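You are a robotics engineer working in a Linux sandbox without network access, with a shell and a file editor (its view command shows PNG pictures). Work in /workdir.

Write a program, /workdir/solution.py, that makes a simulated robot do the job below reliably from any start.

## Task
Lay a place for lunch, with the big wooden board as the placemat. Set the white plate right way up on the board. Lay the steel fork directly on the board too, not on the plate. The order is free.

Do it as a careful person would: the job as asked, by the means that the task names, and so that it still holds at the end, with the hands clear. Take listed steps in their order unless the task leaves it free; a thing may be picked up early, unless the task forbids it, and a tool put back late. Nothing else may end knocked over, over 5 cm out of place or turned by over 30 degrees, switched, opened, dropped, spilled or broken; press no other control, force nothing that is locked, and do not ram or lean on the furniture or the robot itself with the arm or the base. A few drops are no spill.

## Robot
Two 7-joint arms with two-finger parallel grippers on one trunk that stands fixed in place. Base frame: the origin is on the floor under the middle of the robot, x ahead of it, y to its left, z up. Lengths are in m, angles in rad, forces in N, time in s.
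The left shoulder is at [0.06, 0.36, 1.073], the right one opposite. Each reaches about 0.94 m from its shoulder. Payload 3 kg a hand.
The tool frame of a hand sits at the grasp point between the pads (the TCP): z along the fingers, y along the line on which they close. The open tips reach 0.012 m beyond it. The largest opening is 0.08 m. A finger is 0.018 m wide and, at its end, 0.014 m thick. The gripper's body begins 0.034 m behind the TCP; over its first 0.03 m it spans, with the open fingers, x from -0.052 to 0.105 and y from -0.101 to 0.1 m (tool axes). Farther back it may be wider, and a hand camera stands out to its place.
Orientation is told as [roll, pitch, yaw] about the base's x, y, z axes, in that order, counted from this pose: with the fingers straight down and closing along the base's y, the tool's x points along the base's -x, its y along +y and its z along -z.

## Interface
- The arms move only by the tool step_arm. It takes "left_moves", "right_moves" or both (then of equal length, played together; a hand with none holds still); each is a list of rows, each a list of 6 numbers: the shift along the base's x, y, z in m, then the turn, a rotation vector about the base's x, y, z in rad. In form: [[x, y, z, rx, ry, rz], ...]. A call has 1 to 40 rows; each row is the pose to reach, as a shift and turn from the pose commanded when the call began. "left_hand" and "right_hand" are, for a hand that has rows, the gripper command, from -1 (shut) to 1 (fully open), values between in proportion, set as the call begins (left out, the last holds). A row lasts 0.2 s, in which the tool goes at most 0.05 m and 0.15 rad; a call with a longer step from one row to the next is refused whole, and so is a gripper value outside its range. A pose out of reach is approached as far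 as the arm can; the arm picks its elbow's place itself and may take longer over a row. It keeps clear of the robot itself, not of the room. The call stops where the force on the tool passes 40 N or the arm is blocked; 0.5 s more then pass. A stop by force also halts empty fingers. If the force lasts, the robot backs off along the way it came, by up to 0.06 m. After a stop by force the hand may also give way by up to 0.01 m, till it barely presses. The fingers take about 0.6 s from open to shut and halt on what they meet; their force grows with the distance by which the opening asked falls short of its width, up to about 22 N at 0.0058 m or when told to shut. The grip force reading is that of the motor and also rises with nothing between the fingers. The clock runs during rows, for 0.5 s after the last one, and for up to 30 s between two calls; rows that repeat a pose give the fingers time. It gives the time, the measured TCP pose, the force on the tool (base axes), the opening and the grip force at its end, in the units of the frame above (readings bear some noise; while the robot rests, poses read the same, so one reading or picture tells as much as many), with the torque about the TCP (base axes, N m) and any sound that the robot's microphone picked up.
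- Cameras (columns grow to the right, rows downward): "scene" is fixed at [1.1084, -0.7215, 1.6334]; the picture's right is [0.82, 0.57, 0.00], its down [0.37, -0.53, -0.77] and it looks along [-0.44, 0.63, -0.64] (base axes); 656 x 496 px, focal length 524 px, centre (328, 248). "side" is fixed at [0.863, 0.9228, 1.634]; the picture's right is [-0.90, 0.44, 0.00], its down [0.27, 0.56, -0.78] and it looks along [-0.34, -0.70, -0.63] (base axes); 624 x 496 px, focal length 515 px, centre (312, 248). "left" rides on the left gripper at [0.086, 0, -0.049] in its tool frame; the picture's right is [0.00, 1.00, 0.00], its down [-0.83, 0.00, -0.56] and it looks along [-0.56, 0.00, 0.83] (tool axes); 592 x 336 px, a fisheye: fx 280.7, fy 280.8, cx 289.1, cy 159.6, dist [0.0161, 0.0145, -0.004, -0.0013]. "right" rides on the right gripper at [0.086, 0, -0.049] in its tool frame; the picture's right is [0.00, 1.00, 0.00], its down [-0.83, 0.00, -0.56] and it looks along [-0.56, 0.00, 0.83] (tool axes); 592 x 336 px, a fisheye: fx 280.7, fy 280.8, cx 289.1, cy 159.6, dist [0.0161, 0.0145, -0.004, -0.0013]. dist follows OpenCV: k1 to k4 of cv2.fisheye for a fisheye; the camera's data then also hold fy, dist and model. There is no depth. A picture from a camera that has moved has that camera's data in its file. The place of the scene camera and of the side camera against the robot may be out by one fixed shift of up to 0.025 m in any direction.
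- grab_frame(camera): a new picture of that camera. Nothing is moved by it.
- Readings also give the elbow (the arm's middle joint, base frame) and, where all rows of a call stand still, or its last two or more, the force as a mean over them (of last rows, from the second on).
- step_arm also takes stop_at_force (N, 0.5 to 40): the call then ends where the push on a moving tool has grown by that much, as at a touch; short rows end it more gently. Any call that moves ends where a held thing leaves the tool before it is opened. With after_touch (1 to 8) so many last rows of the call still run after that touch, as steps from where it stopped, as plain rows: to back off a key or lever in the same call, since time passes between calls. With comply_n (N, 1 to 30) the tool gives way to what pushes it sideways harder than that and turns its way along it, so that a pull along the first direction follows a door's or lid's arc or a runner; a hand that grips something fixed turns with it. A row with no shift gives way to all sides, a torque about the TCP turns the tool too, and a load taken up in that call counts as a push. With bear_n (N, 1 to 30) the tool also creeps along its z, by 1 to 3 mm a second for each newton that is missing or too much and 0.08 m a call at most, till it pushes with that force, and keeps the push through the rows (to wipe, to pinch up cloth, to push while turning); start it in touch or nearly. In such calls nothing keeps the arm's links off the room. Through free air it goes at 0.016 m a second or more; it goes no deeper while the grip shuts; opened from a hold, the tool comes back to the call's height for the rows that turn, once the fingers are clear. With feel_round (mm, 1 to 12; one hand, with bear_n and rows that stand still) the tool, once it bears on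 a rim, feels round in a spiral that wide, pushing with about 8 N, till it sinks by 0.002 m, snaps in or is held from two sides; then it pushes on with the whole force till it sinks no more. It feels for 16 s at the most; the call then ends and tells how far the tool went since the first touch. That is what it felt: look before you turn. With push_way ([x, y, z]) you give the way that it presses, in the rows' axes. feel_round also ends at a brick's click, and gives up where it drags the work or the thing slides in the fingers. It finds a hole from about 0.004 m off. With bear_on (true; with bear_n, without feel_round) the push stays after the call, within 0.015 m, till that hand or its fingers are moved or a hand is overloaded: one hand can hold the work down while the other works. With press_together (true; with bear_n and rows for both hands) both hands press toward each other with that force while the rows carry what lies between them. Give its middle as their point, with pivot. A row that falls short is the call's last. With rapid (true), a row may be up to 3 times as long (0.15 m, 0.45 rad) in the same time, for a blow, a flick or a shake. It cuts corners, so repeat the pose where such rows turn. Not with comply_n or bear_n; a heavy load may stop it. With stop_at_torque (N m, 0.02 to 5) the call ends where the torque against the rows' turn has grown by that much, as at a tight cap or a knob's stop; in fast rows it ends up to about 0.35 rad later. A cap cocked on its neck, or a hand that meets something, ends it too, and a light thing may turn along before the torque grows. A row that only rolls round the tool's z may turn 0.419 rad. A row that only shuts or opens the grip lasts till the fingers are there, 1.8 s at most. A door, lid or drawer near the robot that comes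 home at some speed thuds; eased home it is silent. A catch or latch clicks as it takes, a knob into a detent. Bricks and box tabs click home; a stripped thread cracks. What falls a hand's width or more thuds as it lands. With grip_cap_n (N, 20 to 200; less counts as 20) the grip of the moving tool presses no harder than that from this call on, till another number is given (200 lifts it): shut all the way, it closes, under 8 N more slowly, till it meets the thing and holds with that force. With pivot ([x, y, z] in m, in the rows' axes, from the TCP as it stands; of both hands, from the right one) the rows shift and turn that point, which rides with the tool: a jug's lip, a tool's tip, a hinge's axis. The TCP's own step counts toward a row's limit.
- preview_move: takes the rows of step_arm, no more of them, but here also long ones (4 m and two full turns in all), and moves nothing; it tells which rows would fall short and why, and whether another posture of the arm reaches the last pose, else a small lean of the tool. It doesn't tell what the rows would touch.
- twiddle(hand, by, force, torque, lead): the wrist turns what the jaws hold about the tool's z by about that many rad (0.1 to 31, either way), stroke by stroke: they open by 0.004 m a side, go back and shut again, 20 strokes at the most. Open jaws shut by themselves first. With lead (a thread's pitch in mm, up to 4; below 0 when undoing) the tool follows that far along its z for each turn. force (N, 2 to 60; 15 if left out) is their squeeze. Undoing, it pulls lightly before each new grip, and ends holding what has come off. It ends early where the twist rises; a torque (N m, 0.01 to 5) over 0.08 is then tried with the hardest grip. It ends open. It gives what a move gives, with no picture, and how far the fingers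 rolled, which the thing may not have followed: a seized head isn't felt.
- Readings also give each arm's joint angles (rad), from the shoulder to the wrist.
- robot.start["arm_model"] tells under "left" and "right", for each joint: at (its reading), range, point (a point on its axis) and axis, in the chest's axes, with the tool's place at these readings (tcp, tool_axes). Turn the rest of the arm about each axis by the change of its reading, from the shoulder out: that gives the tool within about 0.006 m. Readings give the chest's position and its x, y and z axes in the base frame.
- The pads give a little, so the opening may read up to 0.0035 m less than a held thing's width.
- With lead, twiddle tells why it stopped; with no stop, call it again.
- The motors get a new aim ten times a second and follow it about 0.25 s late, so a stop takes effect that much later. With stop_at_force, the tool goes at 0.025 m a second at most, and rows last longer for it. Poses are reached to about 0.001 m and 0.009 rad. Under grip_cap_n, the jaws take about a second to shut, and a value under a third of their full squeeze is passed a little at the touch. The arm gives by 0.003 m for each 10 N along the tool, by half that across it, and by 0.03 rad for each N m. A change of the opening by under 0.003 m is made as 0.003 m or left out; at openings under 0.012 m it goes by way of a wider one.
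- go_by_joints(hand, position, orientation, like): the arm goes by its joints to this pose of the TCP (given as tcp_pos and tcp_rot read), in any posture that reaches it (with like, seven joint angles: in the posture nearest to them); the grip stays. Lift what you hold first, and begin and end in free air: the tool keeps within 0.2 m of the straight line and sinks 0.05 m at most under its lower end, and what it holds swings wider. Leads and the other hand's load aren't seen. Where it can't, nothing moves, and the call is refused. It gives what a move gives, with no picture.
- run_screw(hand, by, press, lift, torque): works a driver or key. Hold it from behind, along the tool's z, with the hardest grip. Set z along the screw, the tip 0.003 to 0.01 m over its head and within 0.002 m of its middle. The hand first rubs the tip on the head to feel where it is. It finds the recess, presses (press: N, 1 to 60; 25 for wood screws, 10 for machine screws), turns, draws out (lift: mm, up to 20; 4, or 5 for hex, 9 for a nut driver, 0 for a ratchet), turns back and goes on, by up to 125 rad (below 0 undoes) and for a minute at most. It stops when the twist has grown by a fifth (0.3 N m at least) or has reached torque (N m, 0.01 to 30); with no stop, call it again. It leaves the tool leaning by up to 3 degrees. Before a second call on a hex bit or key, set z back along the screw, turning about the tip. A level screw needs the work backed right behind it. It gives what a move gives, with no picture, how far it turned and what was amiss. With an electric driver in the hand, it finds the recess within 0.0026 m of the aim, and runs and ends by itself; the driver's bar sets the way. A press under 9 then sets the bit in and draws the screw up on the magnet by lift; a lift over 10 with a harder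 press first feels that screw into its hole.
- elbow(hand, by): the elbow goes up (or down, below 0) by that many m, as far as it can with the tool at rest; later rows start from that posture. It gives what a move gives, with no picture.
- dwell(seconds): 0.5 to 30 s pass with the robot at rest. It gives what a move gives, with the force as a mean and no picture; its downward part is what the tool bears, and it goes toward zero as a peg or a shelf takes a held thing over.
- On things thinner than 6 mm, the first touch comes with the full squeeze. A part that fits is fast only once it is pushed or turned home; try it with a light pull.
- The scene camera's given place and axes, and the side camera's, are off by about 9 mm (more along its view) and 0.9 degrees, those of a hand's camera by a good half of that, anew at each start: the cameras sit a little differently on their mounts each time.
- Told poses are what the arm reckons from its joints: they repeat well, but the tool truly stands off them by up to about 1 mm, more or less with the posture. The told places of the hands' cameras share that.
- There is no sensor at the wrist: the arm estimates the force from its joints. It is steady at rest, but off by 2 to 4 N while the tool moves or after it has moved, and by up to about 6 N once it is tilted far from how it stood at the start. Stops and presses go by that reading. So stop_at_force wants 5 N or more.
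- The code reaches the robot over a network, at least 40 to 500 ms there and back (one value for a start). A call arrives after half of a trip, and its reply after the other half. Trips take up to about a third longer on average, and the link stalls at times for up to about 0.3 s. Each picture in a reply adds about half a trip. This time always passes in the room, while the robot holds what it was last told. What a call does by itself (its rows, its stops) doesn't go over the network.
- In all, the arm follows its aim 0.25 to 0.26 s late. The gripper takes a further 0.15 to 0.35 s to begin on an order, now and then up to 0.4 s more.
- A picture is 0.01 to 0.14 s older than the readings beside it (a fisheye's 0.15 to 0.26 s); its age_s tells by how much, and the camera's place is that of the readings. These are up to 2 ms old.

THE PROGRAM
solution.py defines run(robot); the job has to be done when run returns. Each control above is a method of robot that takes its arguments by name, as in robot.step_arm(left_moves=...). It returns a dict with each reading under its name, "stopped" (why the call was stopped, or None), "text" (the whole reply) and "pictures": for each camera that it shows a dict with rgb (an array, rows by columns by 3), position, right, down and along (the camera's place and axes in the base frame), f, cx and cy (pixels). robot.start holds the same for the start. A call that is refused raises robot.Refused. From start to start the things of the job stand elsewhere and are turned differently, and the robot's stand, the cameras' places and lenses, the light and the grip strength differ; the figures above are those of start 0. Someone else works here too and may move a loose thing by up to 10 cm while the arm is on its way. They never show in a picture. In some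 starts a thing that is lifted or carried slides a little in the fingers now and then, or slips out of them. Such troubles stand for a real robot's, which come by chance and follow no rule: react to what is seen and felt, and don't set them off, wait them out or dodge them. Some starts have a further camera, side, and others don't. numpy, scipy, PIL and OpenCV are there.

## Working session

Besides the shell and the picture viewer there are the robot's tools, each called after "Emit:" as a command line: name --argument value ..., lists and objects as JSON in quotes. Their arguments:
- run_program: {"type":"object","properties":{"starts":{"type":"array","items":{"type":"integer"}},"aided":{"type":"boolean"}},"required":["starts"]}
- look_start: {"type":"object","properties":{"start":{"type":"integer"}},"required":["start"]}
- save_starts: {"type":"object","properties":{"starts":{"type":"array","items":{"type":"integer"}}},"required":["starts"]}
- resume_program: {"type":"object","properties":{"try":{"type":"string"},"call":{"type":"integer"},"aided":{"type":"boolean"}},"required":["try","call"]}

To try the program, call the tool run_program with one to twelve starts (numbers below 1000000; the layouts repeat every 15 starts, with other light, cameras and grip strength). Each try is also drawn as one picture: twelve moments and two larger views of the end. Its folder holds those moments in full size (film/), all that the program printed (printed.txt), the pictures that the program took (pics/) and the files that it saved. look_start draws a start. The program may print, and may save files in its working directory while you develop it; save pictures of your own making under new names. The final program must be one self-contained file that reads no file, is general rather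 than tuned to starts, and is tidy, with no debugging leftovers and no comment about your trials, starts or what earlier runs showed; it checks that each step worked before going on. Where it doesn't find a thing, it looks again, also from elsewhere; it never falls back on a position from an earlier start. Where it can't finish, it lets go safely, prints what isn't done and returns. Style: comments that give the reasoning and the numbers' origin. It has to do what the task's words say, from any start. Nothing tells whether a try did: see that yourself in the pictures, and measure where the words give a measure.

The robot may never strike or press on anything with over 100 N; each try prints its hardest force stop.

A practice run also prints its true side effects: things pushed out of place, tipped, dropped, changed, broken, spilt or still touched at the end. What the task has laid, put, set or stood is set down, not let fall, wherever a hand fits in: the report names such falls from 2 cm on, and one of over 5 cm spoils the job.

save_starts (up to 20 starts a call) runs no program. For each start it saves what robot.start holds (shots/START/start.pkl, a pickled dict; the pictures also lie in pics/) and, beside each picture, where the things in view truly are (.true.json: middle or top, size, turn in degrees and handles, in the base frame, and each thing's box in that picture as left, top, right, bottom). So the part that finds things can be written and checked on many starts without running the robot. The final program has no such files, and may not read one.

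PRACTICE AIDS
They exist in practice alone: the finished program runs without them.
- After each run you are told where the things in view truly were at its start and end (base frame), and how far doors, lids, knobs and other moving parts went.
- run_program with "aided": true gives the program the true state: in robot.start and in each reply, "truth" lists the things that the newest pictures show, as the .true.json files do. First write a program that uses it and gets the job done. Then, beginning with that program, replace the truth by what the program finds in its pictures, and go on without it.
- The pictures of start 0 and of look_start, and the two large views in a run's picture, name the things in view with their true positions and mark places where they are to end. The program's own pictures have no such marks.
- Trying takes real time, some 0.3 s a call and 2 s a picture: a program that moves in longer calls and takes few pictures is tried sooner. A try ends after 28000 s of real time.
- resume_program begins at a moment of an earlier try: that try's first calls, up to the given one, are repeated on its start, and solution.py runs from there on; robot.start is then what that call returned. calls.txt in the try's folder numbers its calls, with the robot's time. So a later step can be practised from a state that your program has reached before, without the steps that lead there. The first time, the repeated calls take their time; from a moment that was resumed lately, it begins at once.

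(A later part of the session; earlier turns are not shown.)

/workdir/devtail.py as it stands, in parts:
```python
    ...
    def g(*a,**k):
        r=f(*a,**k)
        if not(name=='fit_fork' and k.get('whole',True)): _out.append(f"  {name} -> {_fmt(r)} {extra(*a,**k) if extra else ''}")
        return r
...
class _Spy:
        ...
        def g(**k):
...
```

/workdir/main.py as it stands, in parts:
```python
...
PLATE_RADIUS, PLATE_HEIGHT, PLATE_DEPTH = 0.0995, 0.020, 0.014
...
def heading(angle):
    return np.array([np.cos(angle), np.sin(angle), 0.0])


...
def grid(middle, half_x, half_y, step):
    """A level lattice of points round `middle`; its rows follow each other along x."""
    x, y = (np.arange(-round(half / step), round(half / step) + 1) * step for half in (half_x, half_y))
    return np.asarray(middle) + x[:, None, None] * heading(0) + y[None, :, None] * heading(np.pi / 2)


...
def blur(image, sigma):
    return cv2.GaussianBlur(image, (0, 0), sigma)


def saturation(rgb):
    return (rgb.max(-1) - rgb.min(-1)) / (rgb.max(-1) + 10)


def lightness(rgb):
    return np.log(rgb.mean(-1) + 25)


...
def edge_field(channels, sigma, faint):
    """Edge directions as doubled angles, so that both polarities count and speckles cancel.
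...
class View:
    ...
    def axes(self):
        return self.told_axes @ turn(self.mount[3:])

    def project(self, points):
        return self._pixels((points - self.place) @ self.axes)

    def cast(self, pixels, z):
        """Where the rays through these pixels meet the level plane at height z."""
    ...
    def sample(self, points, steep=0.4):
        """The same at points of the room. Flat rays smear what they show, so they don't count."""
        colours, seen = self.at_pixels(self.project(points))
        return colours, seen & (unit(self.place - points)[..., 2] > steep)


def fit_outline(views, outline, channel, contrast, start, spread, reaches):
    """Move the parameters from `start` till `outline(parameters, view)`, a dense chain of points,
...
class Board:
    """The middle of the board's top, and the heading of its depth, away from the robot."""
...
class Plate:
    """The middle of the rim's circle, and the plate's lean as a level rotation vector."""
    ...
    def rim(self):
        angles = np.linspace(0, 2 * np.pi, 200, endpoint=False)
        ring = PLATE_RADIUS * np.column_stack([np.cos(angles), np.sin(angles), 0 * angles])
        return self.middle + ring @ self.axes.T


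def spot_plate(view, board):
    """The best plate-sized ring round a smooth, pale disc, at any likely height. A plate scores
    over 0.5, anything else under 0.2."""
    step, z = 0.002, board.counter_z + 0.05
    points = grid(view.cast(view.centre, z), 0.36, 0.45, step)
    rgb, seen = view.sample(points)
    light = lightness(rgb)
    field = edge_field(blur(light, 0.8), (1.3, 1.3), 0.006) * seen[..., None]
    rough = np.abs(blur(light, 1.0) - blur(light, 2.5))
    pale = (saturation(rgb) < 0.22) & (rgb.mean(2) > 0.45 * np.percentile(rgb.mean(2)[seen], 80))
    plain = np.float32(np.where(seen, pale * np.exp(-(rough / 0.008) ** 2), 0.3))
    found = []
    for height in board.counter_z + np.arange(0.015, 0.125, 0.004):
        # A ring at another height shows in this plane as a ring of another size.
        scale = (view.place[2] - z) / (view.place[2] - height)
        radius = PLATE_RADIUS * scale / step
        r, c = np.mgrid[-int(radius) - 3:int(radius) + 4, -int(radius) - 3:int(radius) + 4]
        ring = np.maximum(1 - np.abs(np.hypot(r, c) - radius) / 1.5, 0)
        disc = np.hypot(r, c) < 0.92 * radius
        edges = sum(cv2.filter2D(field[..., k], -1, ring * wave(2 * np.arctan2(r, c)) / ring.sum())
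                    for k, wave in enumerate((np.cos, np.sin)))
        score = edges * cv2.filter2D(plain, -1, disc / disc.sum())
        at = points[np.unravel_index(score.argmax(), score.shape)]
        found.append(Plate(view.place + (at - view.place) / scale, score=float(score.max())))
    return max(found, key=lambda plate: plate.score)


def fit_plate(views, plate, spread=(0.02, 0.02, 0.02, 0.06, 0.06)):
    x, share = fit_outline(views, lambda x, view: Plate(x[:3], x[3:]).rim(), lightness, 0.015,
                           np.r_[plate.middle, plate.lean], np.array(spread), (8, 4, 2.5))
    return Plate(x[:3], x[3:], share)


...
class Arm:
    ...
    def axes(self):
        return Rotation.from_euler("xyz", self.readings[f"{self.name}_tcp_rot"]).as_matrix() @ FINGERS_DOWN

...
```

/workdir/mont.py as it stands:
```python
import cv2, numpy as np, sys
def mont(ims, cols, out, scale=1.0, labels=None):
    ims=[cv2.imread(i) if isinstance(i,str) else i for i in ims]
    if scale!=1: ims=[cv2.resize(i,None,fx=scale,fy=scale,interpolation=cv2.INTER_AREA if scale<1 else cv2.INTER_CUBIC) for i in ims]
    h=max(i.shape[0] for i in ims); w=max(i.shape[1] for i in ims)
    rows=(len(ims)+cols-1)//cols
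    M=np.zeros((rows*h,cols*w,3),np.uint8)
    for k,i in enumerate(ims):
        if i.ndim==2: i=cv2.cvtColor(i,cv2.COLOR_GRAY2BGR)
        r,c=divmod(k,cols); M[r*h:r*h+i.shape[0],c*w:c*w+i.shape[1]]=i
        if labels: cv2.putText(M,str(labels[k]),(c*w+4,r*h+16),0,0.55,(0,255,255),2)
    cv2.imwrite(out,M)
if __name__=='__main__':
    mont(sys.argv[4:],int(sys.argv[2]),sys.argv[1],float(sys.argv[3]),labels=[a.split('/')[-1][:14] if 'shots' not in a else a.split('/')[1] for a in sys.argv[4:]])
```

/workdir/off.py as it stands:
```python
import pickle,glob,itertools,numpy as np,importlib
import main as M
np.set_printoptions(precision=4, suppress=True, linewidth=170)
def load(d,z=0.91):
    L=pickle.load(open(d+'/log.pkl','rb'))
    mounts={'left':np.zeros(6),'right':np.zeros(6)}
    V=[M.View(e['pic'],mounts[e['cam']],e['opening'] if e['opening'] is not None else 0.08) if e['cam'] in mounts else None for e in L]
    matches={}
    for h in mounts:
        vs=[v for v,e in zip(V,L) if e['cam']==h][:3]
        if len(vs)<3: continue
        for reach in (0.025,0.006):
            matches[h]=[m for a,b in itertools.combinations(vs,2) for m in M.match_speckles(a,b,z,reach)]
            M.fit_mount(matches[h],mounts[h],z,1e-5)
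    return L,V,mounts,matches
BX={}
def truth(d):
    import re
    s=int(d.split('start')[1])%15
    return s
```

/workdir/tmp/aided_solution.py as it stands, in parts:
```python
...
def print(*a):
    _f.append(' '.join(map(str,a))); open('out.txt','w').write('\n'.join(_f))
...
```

```bash
cd /workdir && cat > brief.py <<'E'
import sys,re
t=open(sys.argv[1]+'/out.txt').read().split('\n')
start=sys.argv[2] if len(sys.argv)>2 else 'place_plate'
n=int(sys.argv[3]) if len(sys.argv)>3 else 60
k=next(i for i,l in enumerate(t) if start in l); out=[]
for l in t[k:]:
    if 'picture' in l or 'fit_mount' in l or '_board' in l or 'lay_' in l or 'in_place -> False' in l: continue
    m=re.match(r'(\d+) t=\d+ (\w)\w+ (\[.*?\]) (\[.*?\]) w=(\S+) F=(\[.*?\]).*G=\S+ ?(.*)',l)
    if m:
        z=float(m[3].split(',')[2][:-1])
        if z>1.05 and not m[7]: continue
        l=f"{m[1]}{m[2]} {m[3]} w={m[5]} F={m[6]} {m[7][:70]}".replace(', ',' ')
    out.append(l[:150])
print('\n'.join(out[:n]))
E
grep -h counter_front runs/013*/out.txt | tr '\n' ' '; grep -h spot_board runs/013_start230/out.txt | head -5; python brief.py runs/013_start230 place_plate 26; echo; python brief.py runs/013_start228 place_plate 50
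```

```text
  spot_counter_front -> 0.627    spot_counter_front -> 0.627    spot_counter_front -> 0.627    spot_counter_front -> 0.582    spot_counter_front -> 0.627    spot_counter_front -> 0.579    spot_board -> Board([ 0.6692 -0.0346  0.9274] 0.001 s=0.90) 
  spot_board -> Board([ 0.6707 -0.0352  0.9274] 0.001 s=0.88) 
  spot_board -> Board([ 0.6696 -0.0362  0.9279] -0.002 s=1.00) 
  spot_board -> Board([ 0.6698 -0.0355  0.9279] -0.003 s=0.97) 
  spot_board -> Board([ 0.6699 -0.0349  0.9279] -0.003 s=1.00) 

  place_plate -> False 
139l [0.7874 -0.0532 0.9898] w=0.0046 F=[-1.3 0.7 0.8] stopped in row 3 (left hand): the force on the tool changed 
140l [0.7873 -0.0571 0.9946] w=0.0159 F=[-3.7 0.1 -1.1] 
141l [0.7873 -0.0571 0.9945] w=0.0159 F=[-3.8 0.0 -1.2] 
142l [0.7869 0.0024 0.995] w=0.0154 F=[-3.2 -0.5 0.2] 
144 preview: left hand would fall short: row 9, 10, 11, 12, 13, 14, 15, 16, 17 (row 9: the arm is stretched; short by 0.008 m and 0.105 rad; no clear 
145 preview: left hand would fall short: row 15, 16 (row 15: the arm is stretched; short by 0.008 m and 0.087 rad; no clear posture reaches the last p
151 preview: left hand would fall short: row 4, 5, 6 (row 4: the arm is stretched; short by 0.039 m and 0.209 rad; no clear posture reaches the last p
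152 preview: left hand would fall short: row 5 (row 5: the arm is stretched; short by 0.036 m and 0.209 rad; no clear posture reaches the last pose fr
  spot_plate -> Plate([ 0.7943 -0.1465  0.9376] [0. 0.] s=0.66) 
  fit_plate -> Plate([ 0.7853 -0.1388  0.9501] [0.003 0.008] s=0.94) 
157 preview: left hand would fall short: row 7, 8, 9, 10, 11, 12, 13 (row 7: the arm is stretched; short by 0.008 m and 0.105 rad; no clear posture re
158 preview: left hand would fall short: row 9, 10, 11, 12 (row 9: the arm is stretched; short by 0.009 m and 0.122 rad; no clear posture reaches the 
159 preview: left hand would fall short: row 11 (row 11: joint 7 at its end (1 is at the shoulder); short by 0.009 m and 0.122 rad; no clear posture r
160l [0.7531 -0.1291 1.0449] w=0.0 F=[-0.1 0.2 -0.8]  REACH
161l [0.7567 -0.1328 1.0086] w=0.0 F=[-0.3 -0.4 -0.9]  REACH
162l [0.7569 -0.1331 0.9509] w=0.0 F=[-0.2 -0.4 0.1] stopped in row 20 (left hand): the force on the tool changed
  touch_down -> True due 0.9483 at 0.9509
163l [0.6363 -0.1329 0.9507] w=0.0 F=[-0.9 0.3 11.1] 
  draw_plate -> None 
  pick_plate -> False 
165 preview: left hand would fall short: row 7, 8 (row 7: the arm is stretched; short by 0.01 m and 0.157 rad; no clear posture reaches the last pose 
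170 preview: left hand would fall short: row 3, 4, 5 (row 3: the arm is stretched; short by 0.012 m and 0.052 rad; no clear posture reaches the last p
  spot_plate -> Plate([ 0.6657 -0.1475  0.9376] [0. 0.] s=0.74) 
  fit_plate -> Plate([ 0.6666 -0.14    0.9483] [-0.011  0.007] s=1.00) 
176l [0.6497 -0.1379 1.0297] w=0.0 F=[-1.9 0.3 0.0] 
177l [0.6466 -0.1403 1.0259] w=0.0 F=[-1.9 1.5 -1.0] 
178l [0.6468 -0.1401 0.9723] w=0.0 F=[-1.0 0.4 -0.1] 
179l [0.6462 -0.1417 0.9465] w=0.0 F=[-1.2 0.0 1.5] stopped in row 10 (left hand): the force on the tool changed
  touch_down -> True due 0.9465 at 0.9465
180l [0.5888 -0.1404 0.9465] w=0.0 F=[1.5 -0.7 5.6] 
  draw_plate -> None 
  pick_plate -> False 
182 preview: left hand would fall short: row 7 (row 7: the arm is stretched; short by 0.019 m and 0.157 rad; no clear posture reaches the last pose fr
187 preview: left hand would fall short: row 5 (row 5: the arm is stretched; short by 0.007 m and 0.052 rad; no clear posture reaches the last pose fr
  spot_plate -> Plate([ 0.6157 -0.147   0.9376] [0. 0.] s=0.78) 
  fit_plate -> Plate([ 0.6171 -0.1399  0.9488] [-0.01   0.008] s=1.00) 
  fit_plate -> Plate([ 0.6164 -0.1401  0.9486] [-0.008 -0.001] s=1.00) 
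  fit_plate -> Plate([ 0.6153 -0.1395  0.9498] [0.002 0.005] s=1.00) 
200l [0.488 -0.1391 1.0201] w=0.04 F=[1.2 1.5 1.4] 
  fit_plate -> Plate([ 0.6163 -0.1402  0.9486] [-0.005 -0.003] s=1.00) 
  fit_plate -> Plate([ 0.615  -0.1392  0.9495] [0.001 0.003] s=1.00) 
203l [0.4863 -0.1404 0.9629] w=0.04 F=[1.7 1.5 1.2] 
204l [0.5266 -0.1407 0.9422] w=0.04 F=[1.0 0.4 1.0] 
205l [0.5267 -0.1407 0.9432] w=0.0051 F=[1.8 0.1 3.3] 
  pick_plate -> True 
206l [0.5265 -0.1403 1.0017] w=0.0051 F=[0.6 -0.5 -2.7] 
207l [0.6026 -0.0524 1.0034] w=0.0051 F=[0.8 1.0 -2.0] 
208l [0.6026 -0.0526 1.0024] w=0.0051 F=[1.1 1.5 -2.3] 
209l [0.6024 -0.0528 0.9749] w=0.0051 F=[1.3 0.4 -2.3] Traceback (most recent call last):
  File "/workdir/brief.py", line 5, in <module>
    k=next(i for i,l in enumerate(t) if start in l); out=[]
StopIteration
```

```bash
cd /workdir && for s in 227 228 229 231 232; do echo $s; grep -h spot_board runs/013_start$s/out.txt | sed 's/  spot_board -> Board//' | tr '\n' ' '; echo; done; python brief.py runs/013_start230 "pick_plate -> True" 26; echo;  python brief.py runs/013_start228 "pick_plate -> True" 42
```

```text
227
([ 0.717  -0.0849  0.9314] 0.001 s=0.84)  ([ 0.7189 -0.0854  0.9314] 0.003 s=1.00)  ([ 0.7236 -0.0846  0.9286] 0.002 s=0.75)  ([ 0.7154 -0.0833  0.9286] -0.003 s=0.83)  ([ 0.7159 -0.0834  0.9286] -0.002 s=0.77)  ([ 0.7139 -0.0875  0.9286] -0.381 s=0.00)  ([ 0.7161 -0.0843  0.9286] -0.001 s=0.98)  ([ 0.7165 -0.0846  0.9286] 0.001 s=1.00)  
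228
([ 0.7184 -0.0849  0.9275] -0.003 s=0.88)  ([ 0.7195 -0.0856  0.9275] -0.001 s=0.87)  ([ 0.7226 -0.0849  0.9286] -0.011 s=0.61)  ([ 0.6731 -0.0829  0.9286] -0.002 s=0.90)  ([ 0.7776 -0.1696  0.9286] -1.571 s=1.00)  ([ 0.716  -0.0835  0.9286] -0.007 s=0.94)  ([ 0.7565 -0.1684  0.9286] -1.571 s=1.00)  ([ 0.7164 -0.0825  0.9286] -0.011 s=0.79)  ([0.7502 0.0005 0.9286] -1.571 s=1.00)  ([ 0.7199 -0.0842  0.9286] -0.024 s=0.55)  ([ 0.7193 -0.0841  0.9286] -0.014 s=1.00)  ([ 0.7171 -0.0835  0.9286] -0.011 s=0.74)  
229
([ 0.7189 -0.0844  0.9292] -0.001 s=0.83)  ([ 0.7202 -0.085   0.9292] 0.002 s=0.77)  ([ 0.7168 -0.0853  0.9283] -0.002 s=0.91)  ([ 0.7175 -0.0838  0.9283] 0.001 s=0.86)  ([ 0.7524 -0.17    0.9283] -1.571 s=1.00)  ([ 0.7212 -0.0837  0.9283] -0.015 s=0.79)  ([ 0.7202 -0.0854  0.9283] -0.006 s=0.93)  ([ 0.7199 -0.0858  0.9283] -0.005 s=0.82)  ([ 0.7221 -0.0854  0.9283] -0.004 s=0.98)  
231
([ 0.719  -0.0849  0.9296] -0.001 s=0.84)  ([ 0.7207 -0.0854  0.9296] 0.001 s=0.90)  ([ 0.7247 -0.0859  0.9284] -0.004 s=0.75)  ([ 0.7183 -0.0857  0.9284] 0.0 s=1.00)  ([ 0.7184 -0.0859  0.9284] -0.001 s=1.00)  ([ 0.7198 -0.086   0.9284] -0.005 s=1.00)  
232
([ 0.668  -0.084   0.9275] -0.001 s=0.82)  ([ 0.6691 -0.0848  0.9275] 0.003 s=0.77)  ([ 0.6709 -0.0846  0.9276] -0.0 s=1.00)  ([ 0.6707 -0.0841  0.9276] 0.0 s=0.99)  ([ 0.6705 -0.084   0.9276] -0.001 s=0.99)  ([ 0.6708 -0.0839  0.9276] 0.0 s=0.98)  ([ 0.6708 -0.0839  0.9276] 0.001 s=0.98)  ([ 0.6707 -0.0837  0.9276] -0.0 s=0.96)  ([ 0.6705 -0.0839  0.9276] -0.0 s=0.99)  ([ 0.6706 -0.0841  0.9276] 0.001 s=0.96)  ([ 0.6707 -0.0843  0.9276] 0.001 s=0.99)  
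  pick_plate -> True 
58l [0.6369 0.3685 1.0456] w=0.0046 F=[-0.2 0.0 -5.1] 
59l [0.6089 0.2448 1.0471] w=0.0047 F=[0.8 2.1 -3.5] 
60l [0.6028 0.2164 1.0478] w=0.0296 F=[0.9 0.8 -1.4] 
61l [0.6029 0.2166 1.0478] w=0.0296 F=[0.9 0.8 -1.4] 
  spot_plate -> Plate([0.6948 0.2239 0.9329] [0. 0.] s=0.57) 
  fit_plate -> Plate([0.693  0.2315 0.9432] [-0.115 -0.015] s=0.79) 
72l [0.6736 0.229 1.0205] w=0.0 F=[-0.9 0.8 -2.7] 
73l [0.6731 0.2307 0.9665] w=0.0 F=[-0.2 -0.8 -3.6] 
74l [0.6731 0.2302 0.9406] w=0.0 F=[-2.7 -0.1 -1.1] stopped in row 10 (left hand): the force on the tool changed
  touch_down -> True due 0.9410 at 0.9406
75l [0.6346 0.2312 0.9405] w=0.0 F=[3.7 2.1 5.7] 
  draw_plate -> None 
  pick_plate -> False 
  spot_plate -> Plate([0.6596 0.2219 0.9329] [0. 0.] s=0.60) 
  fit_plate -> Plate([0.6579 0.2213 0.9373] [-0.022 -0.018] s=0.78) 
86l [0.6383 0.2206 1.0156] w=0.0 F=[-1.2 0.7 -0.8] 
87l [0.6382 0.2209 0.96] w=0.0 F=[-0.6 1.2 -2.6] 
88l [0.6379 0.221 0.9427] w=0.0 F=[-0.5 0.6 -2.2] stopped in row 8 (left hand): the force on the tool changed 
  touch_down -> True due 0.9350 at 0.9427
89l [0.6293 0.2215 0.9424] w=0.0 F=[3.5 2.7 6.4] 
  draw_plate -> None 
  pick_plate -> False 
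  spot_plate -> Plate([0.6551 0.2237 0.9369] [0. 0.] s=0.60) 
  fit_plate -> Plate([0.6566 0.2219 0.9374] [-0.026  0.005] s=0.80) 
100l [0.6368 0.2221 1.0162] w=0.0 F=[-2.2 0.5 -2.0] 

  pick_plate -> True 
59l [0.6833 0.3249 1.0456] w=0.0046 F=[1.7 0.7 -2.5] 
60l [0.6391 0.1088 1.0413] w=0.0054 F=[1.5 1.3 -1.5] 
61l [0.6332 0.0805 1.0341] w=0.0302 F=[0.7 1.3 2.2] 
62l [0.6333 0.0806 1.0341] w=0.0302 F=[0.7 1.3 2.2] 
64 preview: left hand would fall short: row 11 (row 11: the arm is stretched; short by 0.016 m and 0.157 rad; no clear posture reaches the last pose f
  spot_plate -> Plate([0.7257 0.092  0.9296] [0. 0.] s=0.70) 
  fit_plate -> Plate([0.7225 0.1015 0.9492] [-0.011  0.001] s=0.91) 
74l [0.7023 0.1012 1.0268] w=0.0 F=[-0.9 0.6 0.7] 
75l [0.7031 0.1013 0.9724] w=0.0 F=[-0.3 0.4 0.5] 
76l [0.7035 0.1011 0.9604] w=0.0 F=[-2.0 -1.0 0.8] stopped in row 7 (left hand): the force on the tool changed 
77l [0.7033 0.1023 0.9491] w=0.0 F=[-1.6 1.2 3.2] stopped in row 6 (left hand): the force on the tool changed 
  touch_down -> True due 0.9472 at 0.9491
78l [0.5997 0.1011 0.9472] w=0.0 F=[1.7 1.3 5.0] 
  draw_plate -> None 
  pick_plate -> False 
  spot_plate -> Plate([0.7077 0.0456 0.9336] [0. 0.] s=0.74) 
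  fit_plate -> Plate([0.7044 0.0604 0.9497] [-0.001 -0.006] s=1.00) 
  fit_plate -> Plate([0.7042 0.0602 0.9489] [-0.002 -0.006] s=1.00) 
  fit_plate -> Plate([0.7041 0.06   0.9488] [-0.001 -0.008] s=1.00) 
92l [0.5745 0.0606 1.0183] w=0.04 F=[1.9 0.9 0.4] 
  fit_plate -> Plate([0.7042 0.06   0.949 ] [-0.002 -0.007] s=1.00) 
  fit_plate -> Plate([0.7042 0.0596 0.949 ] [-0.    -0.007] s=1.00) 
95l [0.5745 0.06 0.9628] w=0.04 F=[0.9 1.4 1.5] 
96l [0.5826 0.0596 0.9589] w=0.04 F=[0.2 1.0 0.5] stopped in row 2 (left hand): the force on the tool changed 
97l [0.574 0.0604 0.963] w=0.04 F=[1.4 0.8 1.1] 
  pick_plate -> False 
99 preview: left hand would fall short: row 9, 10, 11 (row 9: the arm is stretched; short by 0.018 m and 0.122 rad; no clear posture reaches the last 
100 preview: left hand would fall short: row 11 (row 11: the arm is stretched; short by 0.02 m and 0.157 rad; no clear posture reaches the last pose f
  spot_plate -> Plate([0.7089 0.0479 0.9336] [0. 0.] s=0.74) 
  fit_plate -> Plate([0.7055 0.0598 0.9495] [ 0.001 -0.007] s=0.93) 
110l [0.6862 0.0597 1.0273] w=0.0 F=[-1.6 1.2 0.2] 
111l [0.6856 0.0602 0.9729] w=0.0 F=[-1.3 -0.6 0.8] 
112l [0.6854 0.0595 0.9465] w=0.0 F=[-2.3 0.3 1.1] stopped in row 11 (left hand): the force on the tool changed
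  touch_down -> True due 0.9474 at 0.9465
113l [0.6433 0.0596 0.9464] w=0.0 F=[2.3 -0.1 3.3] 
  draw_plate -> None 
  pick_plate -> False 
115 preview: left hand would fall short: row 6, 7 (row 6: the arm is stretched; short by 0.007 m and 0.052 rad; no clear posture reaches the last pose
  spot_plate -> Plate([0.6664 0.0479 0.9336] [0. 0.] s=0.74) 
  fit_plate -> Plate([0.6658 0.0594 0.9497] [ 0.002 -0.006] s=0.95) 
  fit_plate -> Plate([0.6654 0.059  0.9488] [-0.003 -0.008] s=0.97) 
```

```bash
cd /workdir && cat > t14.py <<'E'
from off import *
import cv2,re
from mont import mont
def pics_before(d,key):
    out=[];last=None
    for l in open(d+'/out.txt'):
        m=re.match(r'\d+ picture (\d+)',l)
        if m: last=int(m[1])
        if l.startswith('  '+key): out.append(last)
    return out
if __name__=='__main__':
    ims=[]
    d='runs/013_start228'; L=pickle.load(open(d+'/log.pkl','rb')); k=pics_before(d,'spot_board')
    ims+=[np.uint8(L[i]['pic']['rgb'])[...,::-1] for i in (k[2],k[3],k[4])]
    d='runs/013_start230'; L=pickle.load(open(d+'/log.pkl','rb')); k=pics_before(d,'spot_plate')
    ims+=[np.uint8(L[i]['pic']['rgb'])[...,::-1] for i in (k[3],k[4],k[4]-1)]
    mont(ims,3,'tmp/m.png',0.9)
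E
python t14.py
```

```text
(no output)
```

View /workdir/tmp/m.png

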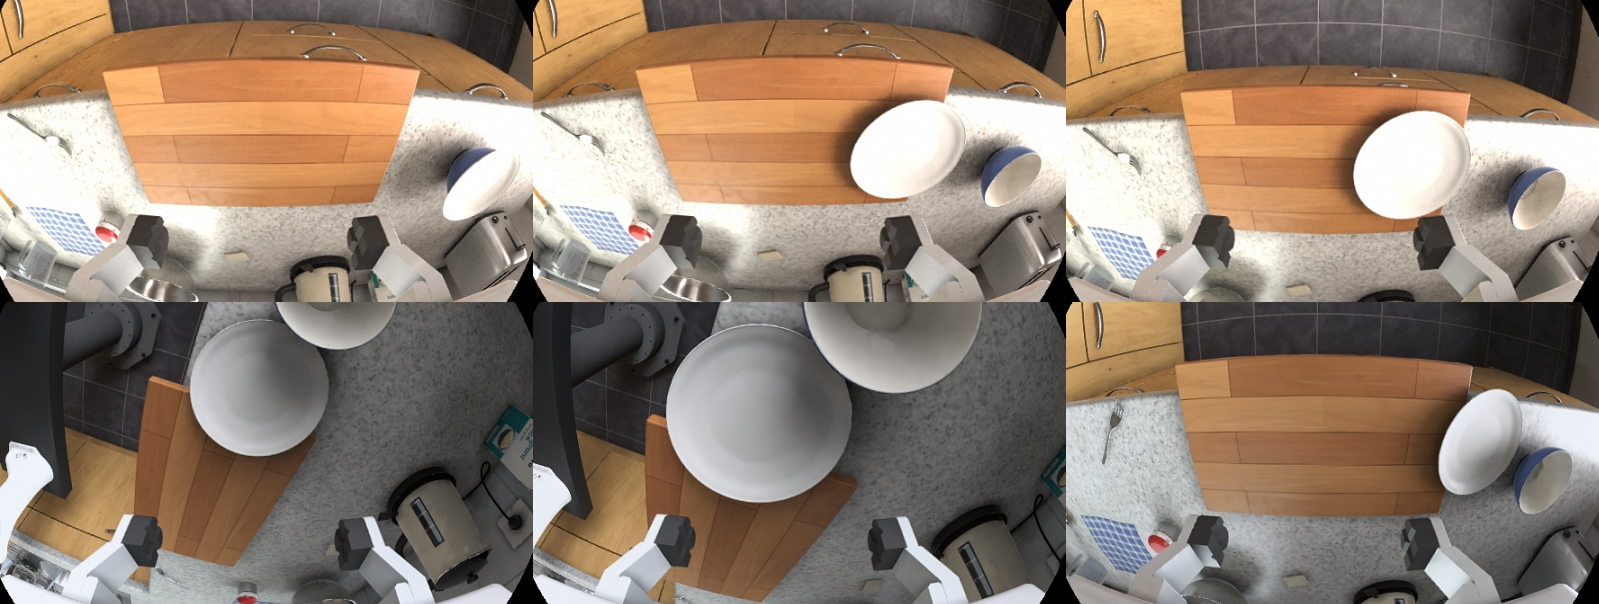

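```bash
cd /workdir && cat > t15.py <<'E'
from t14 import *
import time
def fitp(views,plate,reaches,spread):
    x,share=M.fit_outline(views,lambda x,view:M.Plate(x[:3],x[3:]).rim(),M.lightness,0.015,np.r_[plate.middle,plate.lean],np.array(spread),reaches)
    return M.Plate(x[:3],x[3:],share)
ims=[]
for s in (230,232):
    d=f'runs/013_start{s}'; L,V,mounts,matches=load(d); k=pics_before(d,'spot_plate')
    b=M.Board([0.67,-0.035 if s==230 else -0.085,0.928],0)
    for i in k[3:7]:
        v=V[i]; g=M.spot_plate(v,b); print(s,i,g.middle,round(g.score,2))
        for name,reaches,spread in (('now',(8,4,2.5),(0.02,0.02,0.02,0.06,0.06)),('more',(10,8,6,4,4,2.5),(0.02,0.02,0.02,0.2,0.2))):
            p=fitp([v],g,reaches,spread); print('   ',name,p.middle,p.lean,round(p.score,2))
        res=[]
        for lean in ((0,0),(0.15,0),(-0.15,0),(0,0.15),(0,-0.15)):
            p=fitp([v],M.Plate(g.middle,lean),(10,6,4,2.5),(0.02,0.02,0.02,0.15,0.15)); res.append(p)
        p=max(res,key=lambda p:p.score); print('    multi',p.middle,p.lean,[round(q.score,2) for q in res])
        if i in k[4:5]:
            im=np.ascontiguousarray(np.uint8(np.clip(v.rgb,0,255))[...,::-1]); im=cv2.resize(im,None,fx=2,fy=2)
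            for q in v.project(p.rim())[::3]: cv2.circle(im,tuple(int(round(2*x+.5)) for x in q),1,(0,0,255),-1)
            for q in v.project(g.rim())[::3]: cv2.circle(im,tuple(int(round(2*x+.5)) for x in q),1,(0,255,0),-1)
            ims.append(im[:520,200:900])
mont(ims,2,'tmp/m.png')
E
python t15.py
```

```text
230 12 [0.6947 0.224  0.933 ] 0.57
    now [0.6931 0.2315 0.9432] [-0.1151 -0.0159] 0.79
    more [0.694  0.2347 0.9405] [-0.2266  0.0052] 0.9
    multi [0.6941 0.2346 0.941 ] [-0.2177  0.0105] [0.9, 0.9, 0.9, 0.89, 0.9]
230 14 [0.6596 0.222  0.933 ] 0.6
    now [0.6579 0.2214 0.9375] [-0.0204 -0.0169] 0.79
    more [0.6577 0.2213 0.9371] [-0.0262 -0.0208] 0.76
    multi [0.6581 0.2212 0.9373] [-0.0216 -0.0148] [0.78, 0.77, 0.69, 0.75, 0.76]
230 16 [0.6551 0.2238 0.937 ] 0.6
    now [0.6565 0.2218 0.9374] [-0.0263  0.004 ] 0.81
    more [0.6568 0.2218 0.937 ] [-0.0326  0.0063] 0.8
    multi [0.6572 0.2223 0.9371] [-0.0379  0.0149] [0.79, 0.79, 0.8, 0.78, 0.79]
230 18 [0.6547 0.2211 0.933 ] 0.61
    now [0.6534 0.2214 0.9372] [-0.0287  0.0002] 0.8
    more [0.6535 0.2212 0.9368] [-0.0334 -0.0011] 0.81
    multi [0.6536 0.2213 0.9367] [-0.0348  0.001 ] [0.81, 0.79, 0.77, 0.8, 0.77]
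232 12 [0.6877 0.1818 0.933 ] 0.64
    now [0.6851 0.1872 0.9514] [ 0.0422 -0.0108] 0.87
    more [0.6851 0.1869 0.9523] [ 0.06   -0.0096] 0.83
    multi [0.685  0.1871 0.9518] [ 0.0495 -0.0121] [0.84, 0.84, 0.88, 0.85, 0.85]
232 14 [0.6851 0.1748 0.933 ] 0.68
    now [0.6861 0.1772 0.9395] [-0.0415  0.0464] 0.72
    more [0.6903 0.1796 0.9381] [-0.0873  0.1078] 0.79
    multi [0.6892 0.1794 0.9394] [-0.0688  0.0973] [0.74, 0.83, 0.69, 0.78, 0.79]
232 16 [0.672  0.1726 0.933 ] 0.72
    now [0.6697 0.1731 0.9377] [-0.0291  0.006 ] 0.8
    more [0.669  0.1722 0.937 ] [-0.0296 -0.0055] 0.77
    multi [0.6696 0.1728 0.9372] [-0.0331  0.0048] [0.79, 0.75, 0.77, 0.79, 0.79]
232 18 [0.6681 0.1714 0.933 ] 0.72
    now [0.667  0.1736 0.9379] [-0.0347  0.018 ] 0.75
    more [0.6686 0.1743 0.9379] [-0.0461  0.0413] 0.78
    multi [0.6665 0.1736 0.938 ] [-0.0333  0.0116] [0.74, 0.77, 0.72, 0.75, 0.76]
```

View /workdir/tmp/m.png

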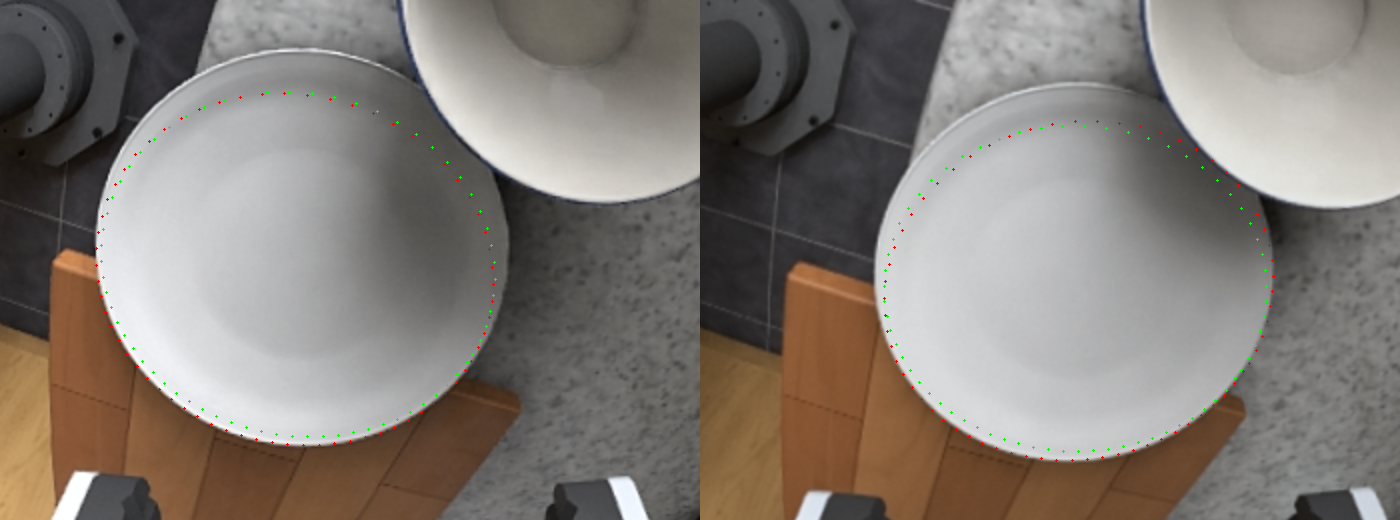

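```bash
cd /workdir && python - <<'E'
s=open('main.py').read()
def between(a,b,new):
    global s
    i=s.index(a); j=s.index(b,i)
    s=s[:i]+new+s[j:]
between('def spot_plate(view, board):','def fit_plate(','''def spot_plate(view, board, lean=(0.0, 0.0)):
    """The best plate-sized ring round a smooth, pale disc, with this lean and at any likely height.
    A plate scores over 0.5, anything else under 0.2."""
    step = 0.002
    plane = Plate(view.cast(view.centre, board.counter_z + 0.05), lean)
    points = plane.middle + grid([0, 0, 0], 0.36, 0.45, step) @ plane.axes.T
    rgb, seen = view.sample(points)
    light = lightness(rgb)
    field = edge_field(blur(light, 0.8), (1.3, 1.3), 0.006) * seen[..., None]
    rough = np.abs(blur(light, 1.0) - blur(light, 2.5))
    pale = (saturation(rgb) < 0.22) & (rgb.mean(2) > 0.45 * np.percentile(rgb.mean(2)[seen], 80))
    plain = np.float32(np.where(seen, pale * np.exp(-(rough / 0.008) ** 2), 0.3))
    distance = (view.place - plane.middle) @ plane.axes[:, 2]
    found = []
    for height in np.arange(-0.035, 0.075, 0.004):
        # A ring at another height shows in this plane as a ring of another size.
        scale = distance / (distance - height)
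        radius = PLATE_RADIUS * scale / step
        r, c = np.mgrid[-int(radius) - 3:int(radius) + 4, -int(radius) - 3:int(radius) + 4]
        ring = np.maximum(1 - np.abs(np.hypot(r, c) - radius) / 1.5, 0)
        disc = np.hypot(r, c) < 0.92 * radius
        edges = sum(cv2.filter2D(field[..., k], -1, ring * wave(2 * np.arctan2(r, c)) / ring.sum())
                    for k, wave in enumerate((np.cos, np.sin)))
        score = edges * cv2.filter2D(plain, -1, disc / disc.sum())
        at = points[np.unravel_index(score.argmax(), score.shape)]
        found.append(Plate(view.place + (at - view.place) / scale, lean, float(score.max())))
    return max(found, key=lambda plate: plate.score)


''')
open('main.py','w').write(s)
E
cat > t15.py <<'E'
from t14 import *
import time
LEANS=[(0,0)]+[0.2*M.heading(a)[:2] for a in np.arange(8)*np.pi/4]
ims=[]
for s in (230,232,228):
    d=f'runs/013_start{s}'; L,V,mounts,matches=load(d); k=pics_before(d,'spot_plate')
    b=M.Board([0.67,-0.035 if s==230 else -0.085,0.928],0)
    for i in k[2:6]:
        v=V[i]; t=time.time(); G=[M.spot_plate(v,b,l) for l in LEANS]; t=time.time()-t
        P=[M.fit_plate([v],g,(0.02,0.02,0.02,0.1,0.1)) for g in G]
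        j=int(np.argmax([g.score for g in G])); p=P[j]
        print(s,i,' '.join(f"{g.score:.2f}/{p.score:.2f}" for g,p in zip(G,P)),p.middle,p.lean,round(t,1))
E
python t15.py
```

```text
230 8 0.72/0.95 0.56/0.81 0.54/0.79 0.55/0.83 0.56/0.96 0.57/0.97 0.57/0.95 0.57/0.94 0.60/0.77 [0.7218 0.3986 0.9928] [-0.0008  0.004 ] 4.6
230 12 0.57/0.90 0.52/0.79 0.52/0.85 0.54/0.91 0.57/0.90 0.60/0.90 0.60/0.90 0.59/0.91 0.53/0.85 [0.6925 0.2338 0.9392] [-0.222  -0.0551] 4.7
230 14 0.60/0.77 0.49/0.60 0.49/0.77 0.55/0.74 0.53/0.92 0.54/0.90 0.55/0.91 0.58/0.75 0.53/0.84 [0.6578 0.2214 0.9372] [-0.0241 -0.0182] 4.9
230 16 0.60/0.80 0.51/0.80 0.47/0.82 0.56/0.81 0.56/1.00 0.55/0.98 0.56/0.99 0.58/0.76 0.54/0.73 [0.6566 0.2217 0.9371] [-0.0303  0.0045] 4.9
232 8 0.73/0.96 0.67/0.84 0.63/0.83 0.63/0.78 0.60/0.79 0.60/0.96 0.61/0.73 0.66/0.80 0.68/0.75 [0.7213 0.3498 0.9927] [-0.0006  0.0004] 5.1
232 12 0.64/0.89 0.68/0.76 0.67/0.74 0.59/0.82 0.57/0.86 0.58/0.80 0.59/0.81 0.60/0.81 0.62/0.85 [0.6902 0.1753 0.9479] [0.16   0.0405] 4.5
232 14 0.68/0.69 0.58/0.67 0.57/0.74 0.63/0.78 0.62/0.78 0.62/0.91 0.63/0.91 0.60/0.77 0.59/0.76 [0.688  0.1784 0.939 ] [-0.0631  0.0767] 5.0
232 16 0.72/0.80 0.62/0.55 0.61/0.67 0.67/0.82 0.66/0.97 0.66/0.97 0.66/0.97 0.66/0.72 0.63/0.78 [0.6699 0.1731 0.9375] [-0.0325  0.0088] 5.2
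228 8 0.68/0.97 0.62/0.83 0.60/0.80 0.59/0.82 0.56/0.82 0.56/0.95 0.58/0.94 0.61/0.74 0.63/0.84 [0.7701 0.3491 0.9921] [ 0.0002 -0.0015] 4.9
228 12 0.70/0.91 0.72/0.71 0.70/0.75 0.66/0.95 0.65/0.91 0.66/0.91 0.65/0.91 0.66/0.91 0.70/0.75 [0.7247 0.0869 0.9435] [ 0.139  -0.0003] 4.7
228 14 0.74/1.00 0.72/0.74 0.69/0.80 0.64/0.75 0.58/1.00 0.57/1.00 0.61/1.00 0.65/0.76 0.71/0.77 [0.7044 0.0603 0.9493] [-0.0008 -0.0063] 4.8
228 18 0.74/0.93 0.77/0.79 0.73/0.78 0.66/0.80 0.63/0.93 0.64/0.93 0.65/0.94 0.69/0.78 0.75/0.75 [0.7076 0.0458 0.9461] [ 0.1059 -0.0064] 4.7
```

```bash
cd /workdir && python - <<'E'
s=open('main.py').read(); o=open('tmp/main_v3.py').read()
i=s.index('def spot_plate('); j=s.index('def fit_plate(')
s=s[:i]+o[o.index('def spot_plate('):o.index('def fit_plate(')]+s[j:]
open('main.py','w').write(s)
E
cat > t15.py <<'E'
from t14 import *
import time
def fitp(views,plate,reaches,spread):
    x,share=M.fit_outline(views,lambda x,view:M.Plate(x[:3],x[3:]).rim(),M.lightness,0.015,np.r_[plate.middle,plate.lean],np.array(spread),reaches)
    return M.Plate(x[:3],x[3:],share)
ims=[]
for s in (230,232,228,229):
    d=f'runs/013_start{s}'; L,V,mounts,matches=load(d); k=pics_before(d,'spot_plate')
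    b=M.Board([0.67,-0.035 if s==230 else -0.085,0.928],0)
    for i in k[2:6]:
        v=V[i]; g=M.spot_plate(v,b); t=time.time()
        # grow the ring towards the camera, about the point of the rim in direction a
        G=[g]+[M.Plate(g.middle+0.012*M.heading(a)+0.05*(v.place-g.middle),(0,0)) for a in np.arange(6)*np.pi/3]
        P=[fitp([v],g,(10,6,4,2.5),(0.02,0.02,0.02,0.15,0.15)) for g in G]; t=time.time()-t
        j=int(np.argmax([p.score for p in P])); p=P[j]
        print(s,i,' '.join(f"{p.score:.2f}" for g,p in zip(G,P)),p.middle,p.lean,round(t,1))
        if i==k[3]:
            im=np.ascontiguousarray(np.uint8(np.clip(v.rgb,0,255))[...,::-1]); im=cv2.resize(im,None,fx=2,fy=2)
            for q in v.project(p.rim())[::3]: cv2.circle(im,tuple(int(round(2*x+.5)) for x in q),1,(0,0,255),-1)
            ims.append(im[:450,300:900])
mont(ims,2,'tmp/m.png')
E
python t15.py
```

```text
230 8 0.95 0.79 0.69 0.84 0.69 0.66 0.97 [0.7217 0.3984 0.9924] [-0.0024  0.0013] 0.3
230 12 0.90 0.90 0.89 0.89 0.89 0.90 0.89 [0.6941 0.2346 0.941 ] [-0.2177  0.0105] 0.3
230 14 0.78 0.80 0.90 0.90 0.73 0.75 0.74 [0.6575 0.2411 0.9396] [-0.2039 -0.0171] 0.3
230 16 0.79 0.60 0.99 0.99 1.00 0.79 0.79 [0.653  0.2408 0.939 ] [-0.2106 -0.0093] 0.3
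232 8 0.96 0.95 0.96 0.80 0.66 0.96 0.96 [0.7213 0.3498 0.9928] [0.0002 0.0012] 0.3
232 12 0.84 0.88 0.88 0.87 0.84 0.89 0.85 [0.6849 0.1871 0.9524] [ 0.0563 -0.0121] 0.3
232 14 0.74 0.76 0.91 0.90 0.90 0.78 0.75 [0.6797 0.1927 0.94  ] [-0.2004 -0.009 ] 0.3
232 16 0.79 0.68 0.97 0.97 0.71 0.71 0.79 [0.6665 0.1925 0.9402] [-0.2019 -0.0039] 0.3
228 8 0.97 0.98 0.99 0.86 0.65 0.68 0.97 [0.7701 0.3492 0.9921] [ 0.0005 -0.0016] 0.3
228 12 0.91 0.91 0.91 0.91 0.91 0.91 0.91 [0.7224 0.1015 0.9486] [-0.0142  0.0003] 0.3
228 14 1.00 1.00 1.00 1.00 1.00 1.00 1.00 [0.7044 0.0601 0.9488] [-0.0054 -0.0077] 0.2
228 18 0.92 0.92 0.92 0.93 0.93 0.92 0.97 [0.7053 0.0587 0.949 ] [ 0.014  -0.0125] 0.3
229 8 0.97 0.70 0.75 0.71 0.79 0.78 0.95 [0.7705 0.3485 0.9918] [-0.0048 -0.0044] 0.3
229 12 0.88 0.87 0.87 0.89 0.88 0.88 0.93 [0.7111 0.058  0.9496] [0.0005 0.0005] 0.3
229 14 0.91 0.92 0.91 0.91 0.91 0.91 0.91 [0.6675 0.058  0.949 ] [-0.0088 -0.005 ] 0.2
229 18 0.99 0.98 0.99 0.98 0.98 0.98 0.99 [ 0.7821 -0.1492  0.9496] [0.0008 0.0042] 0.2
```

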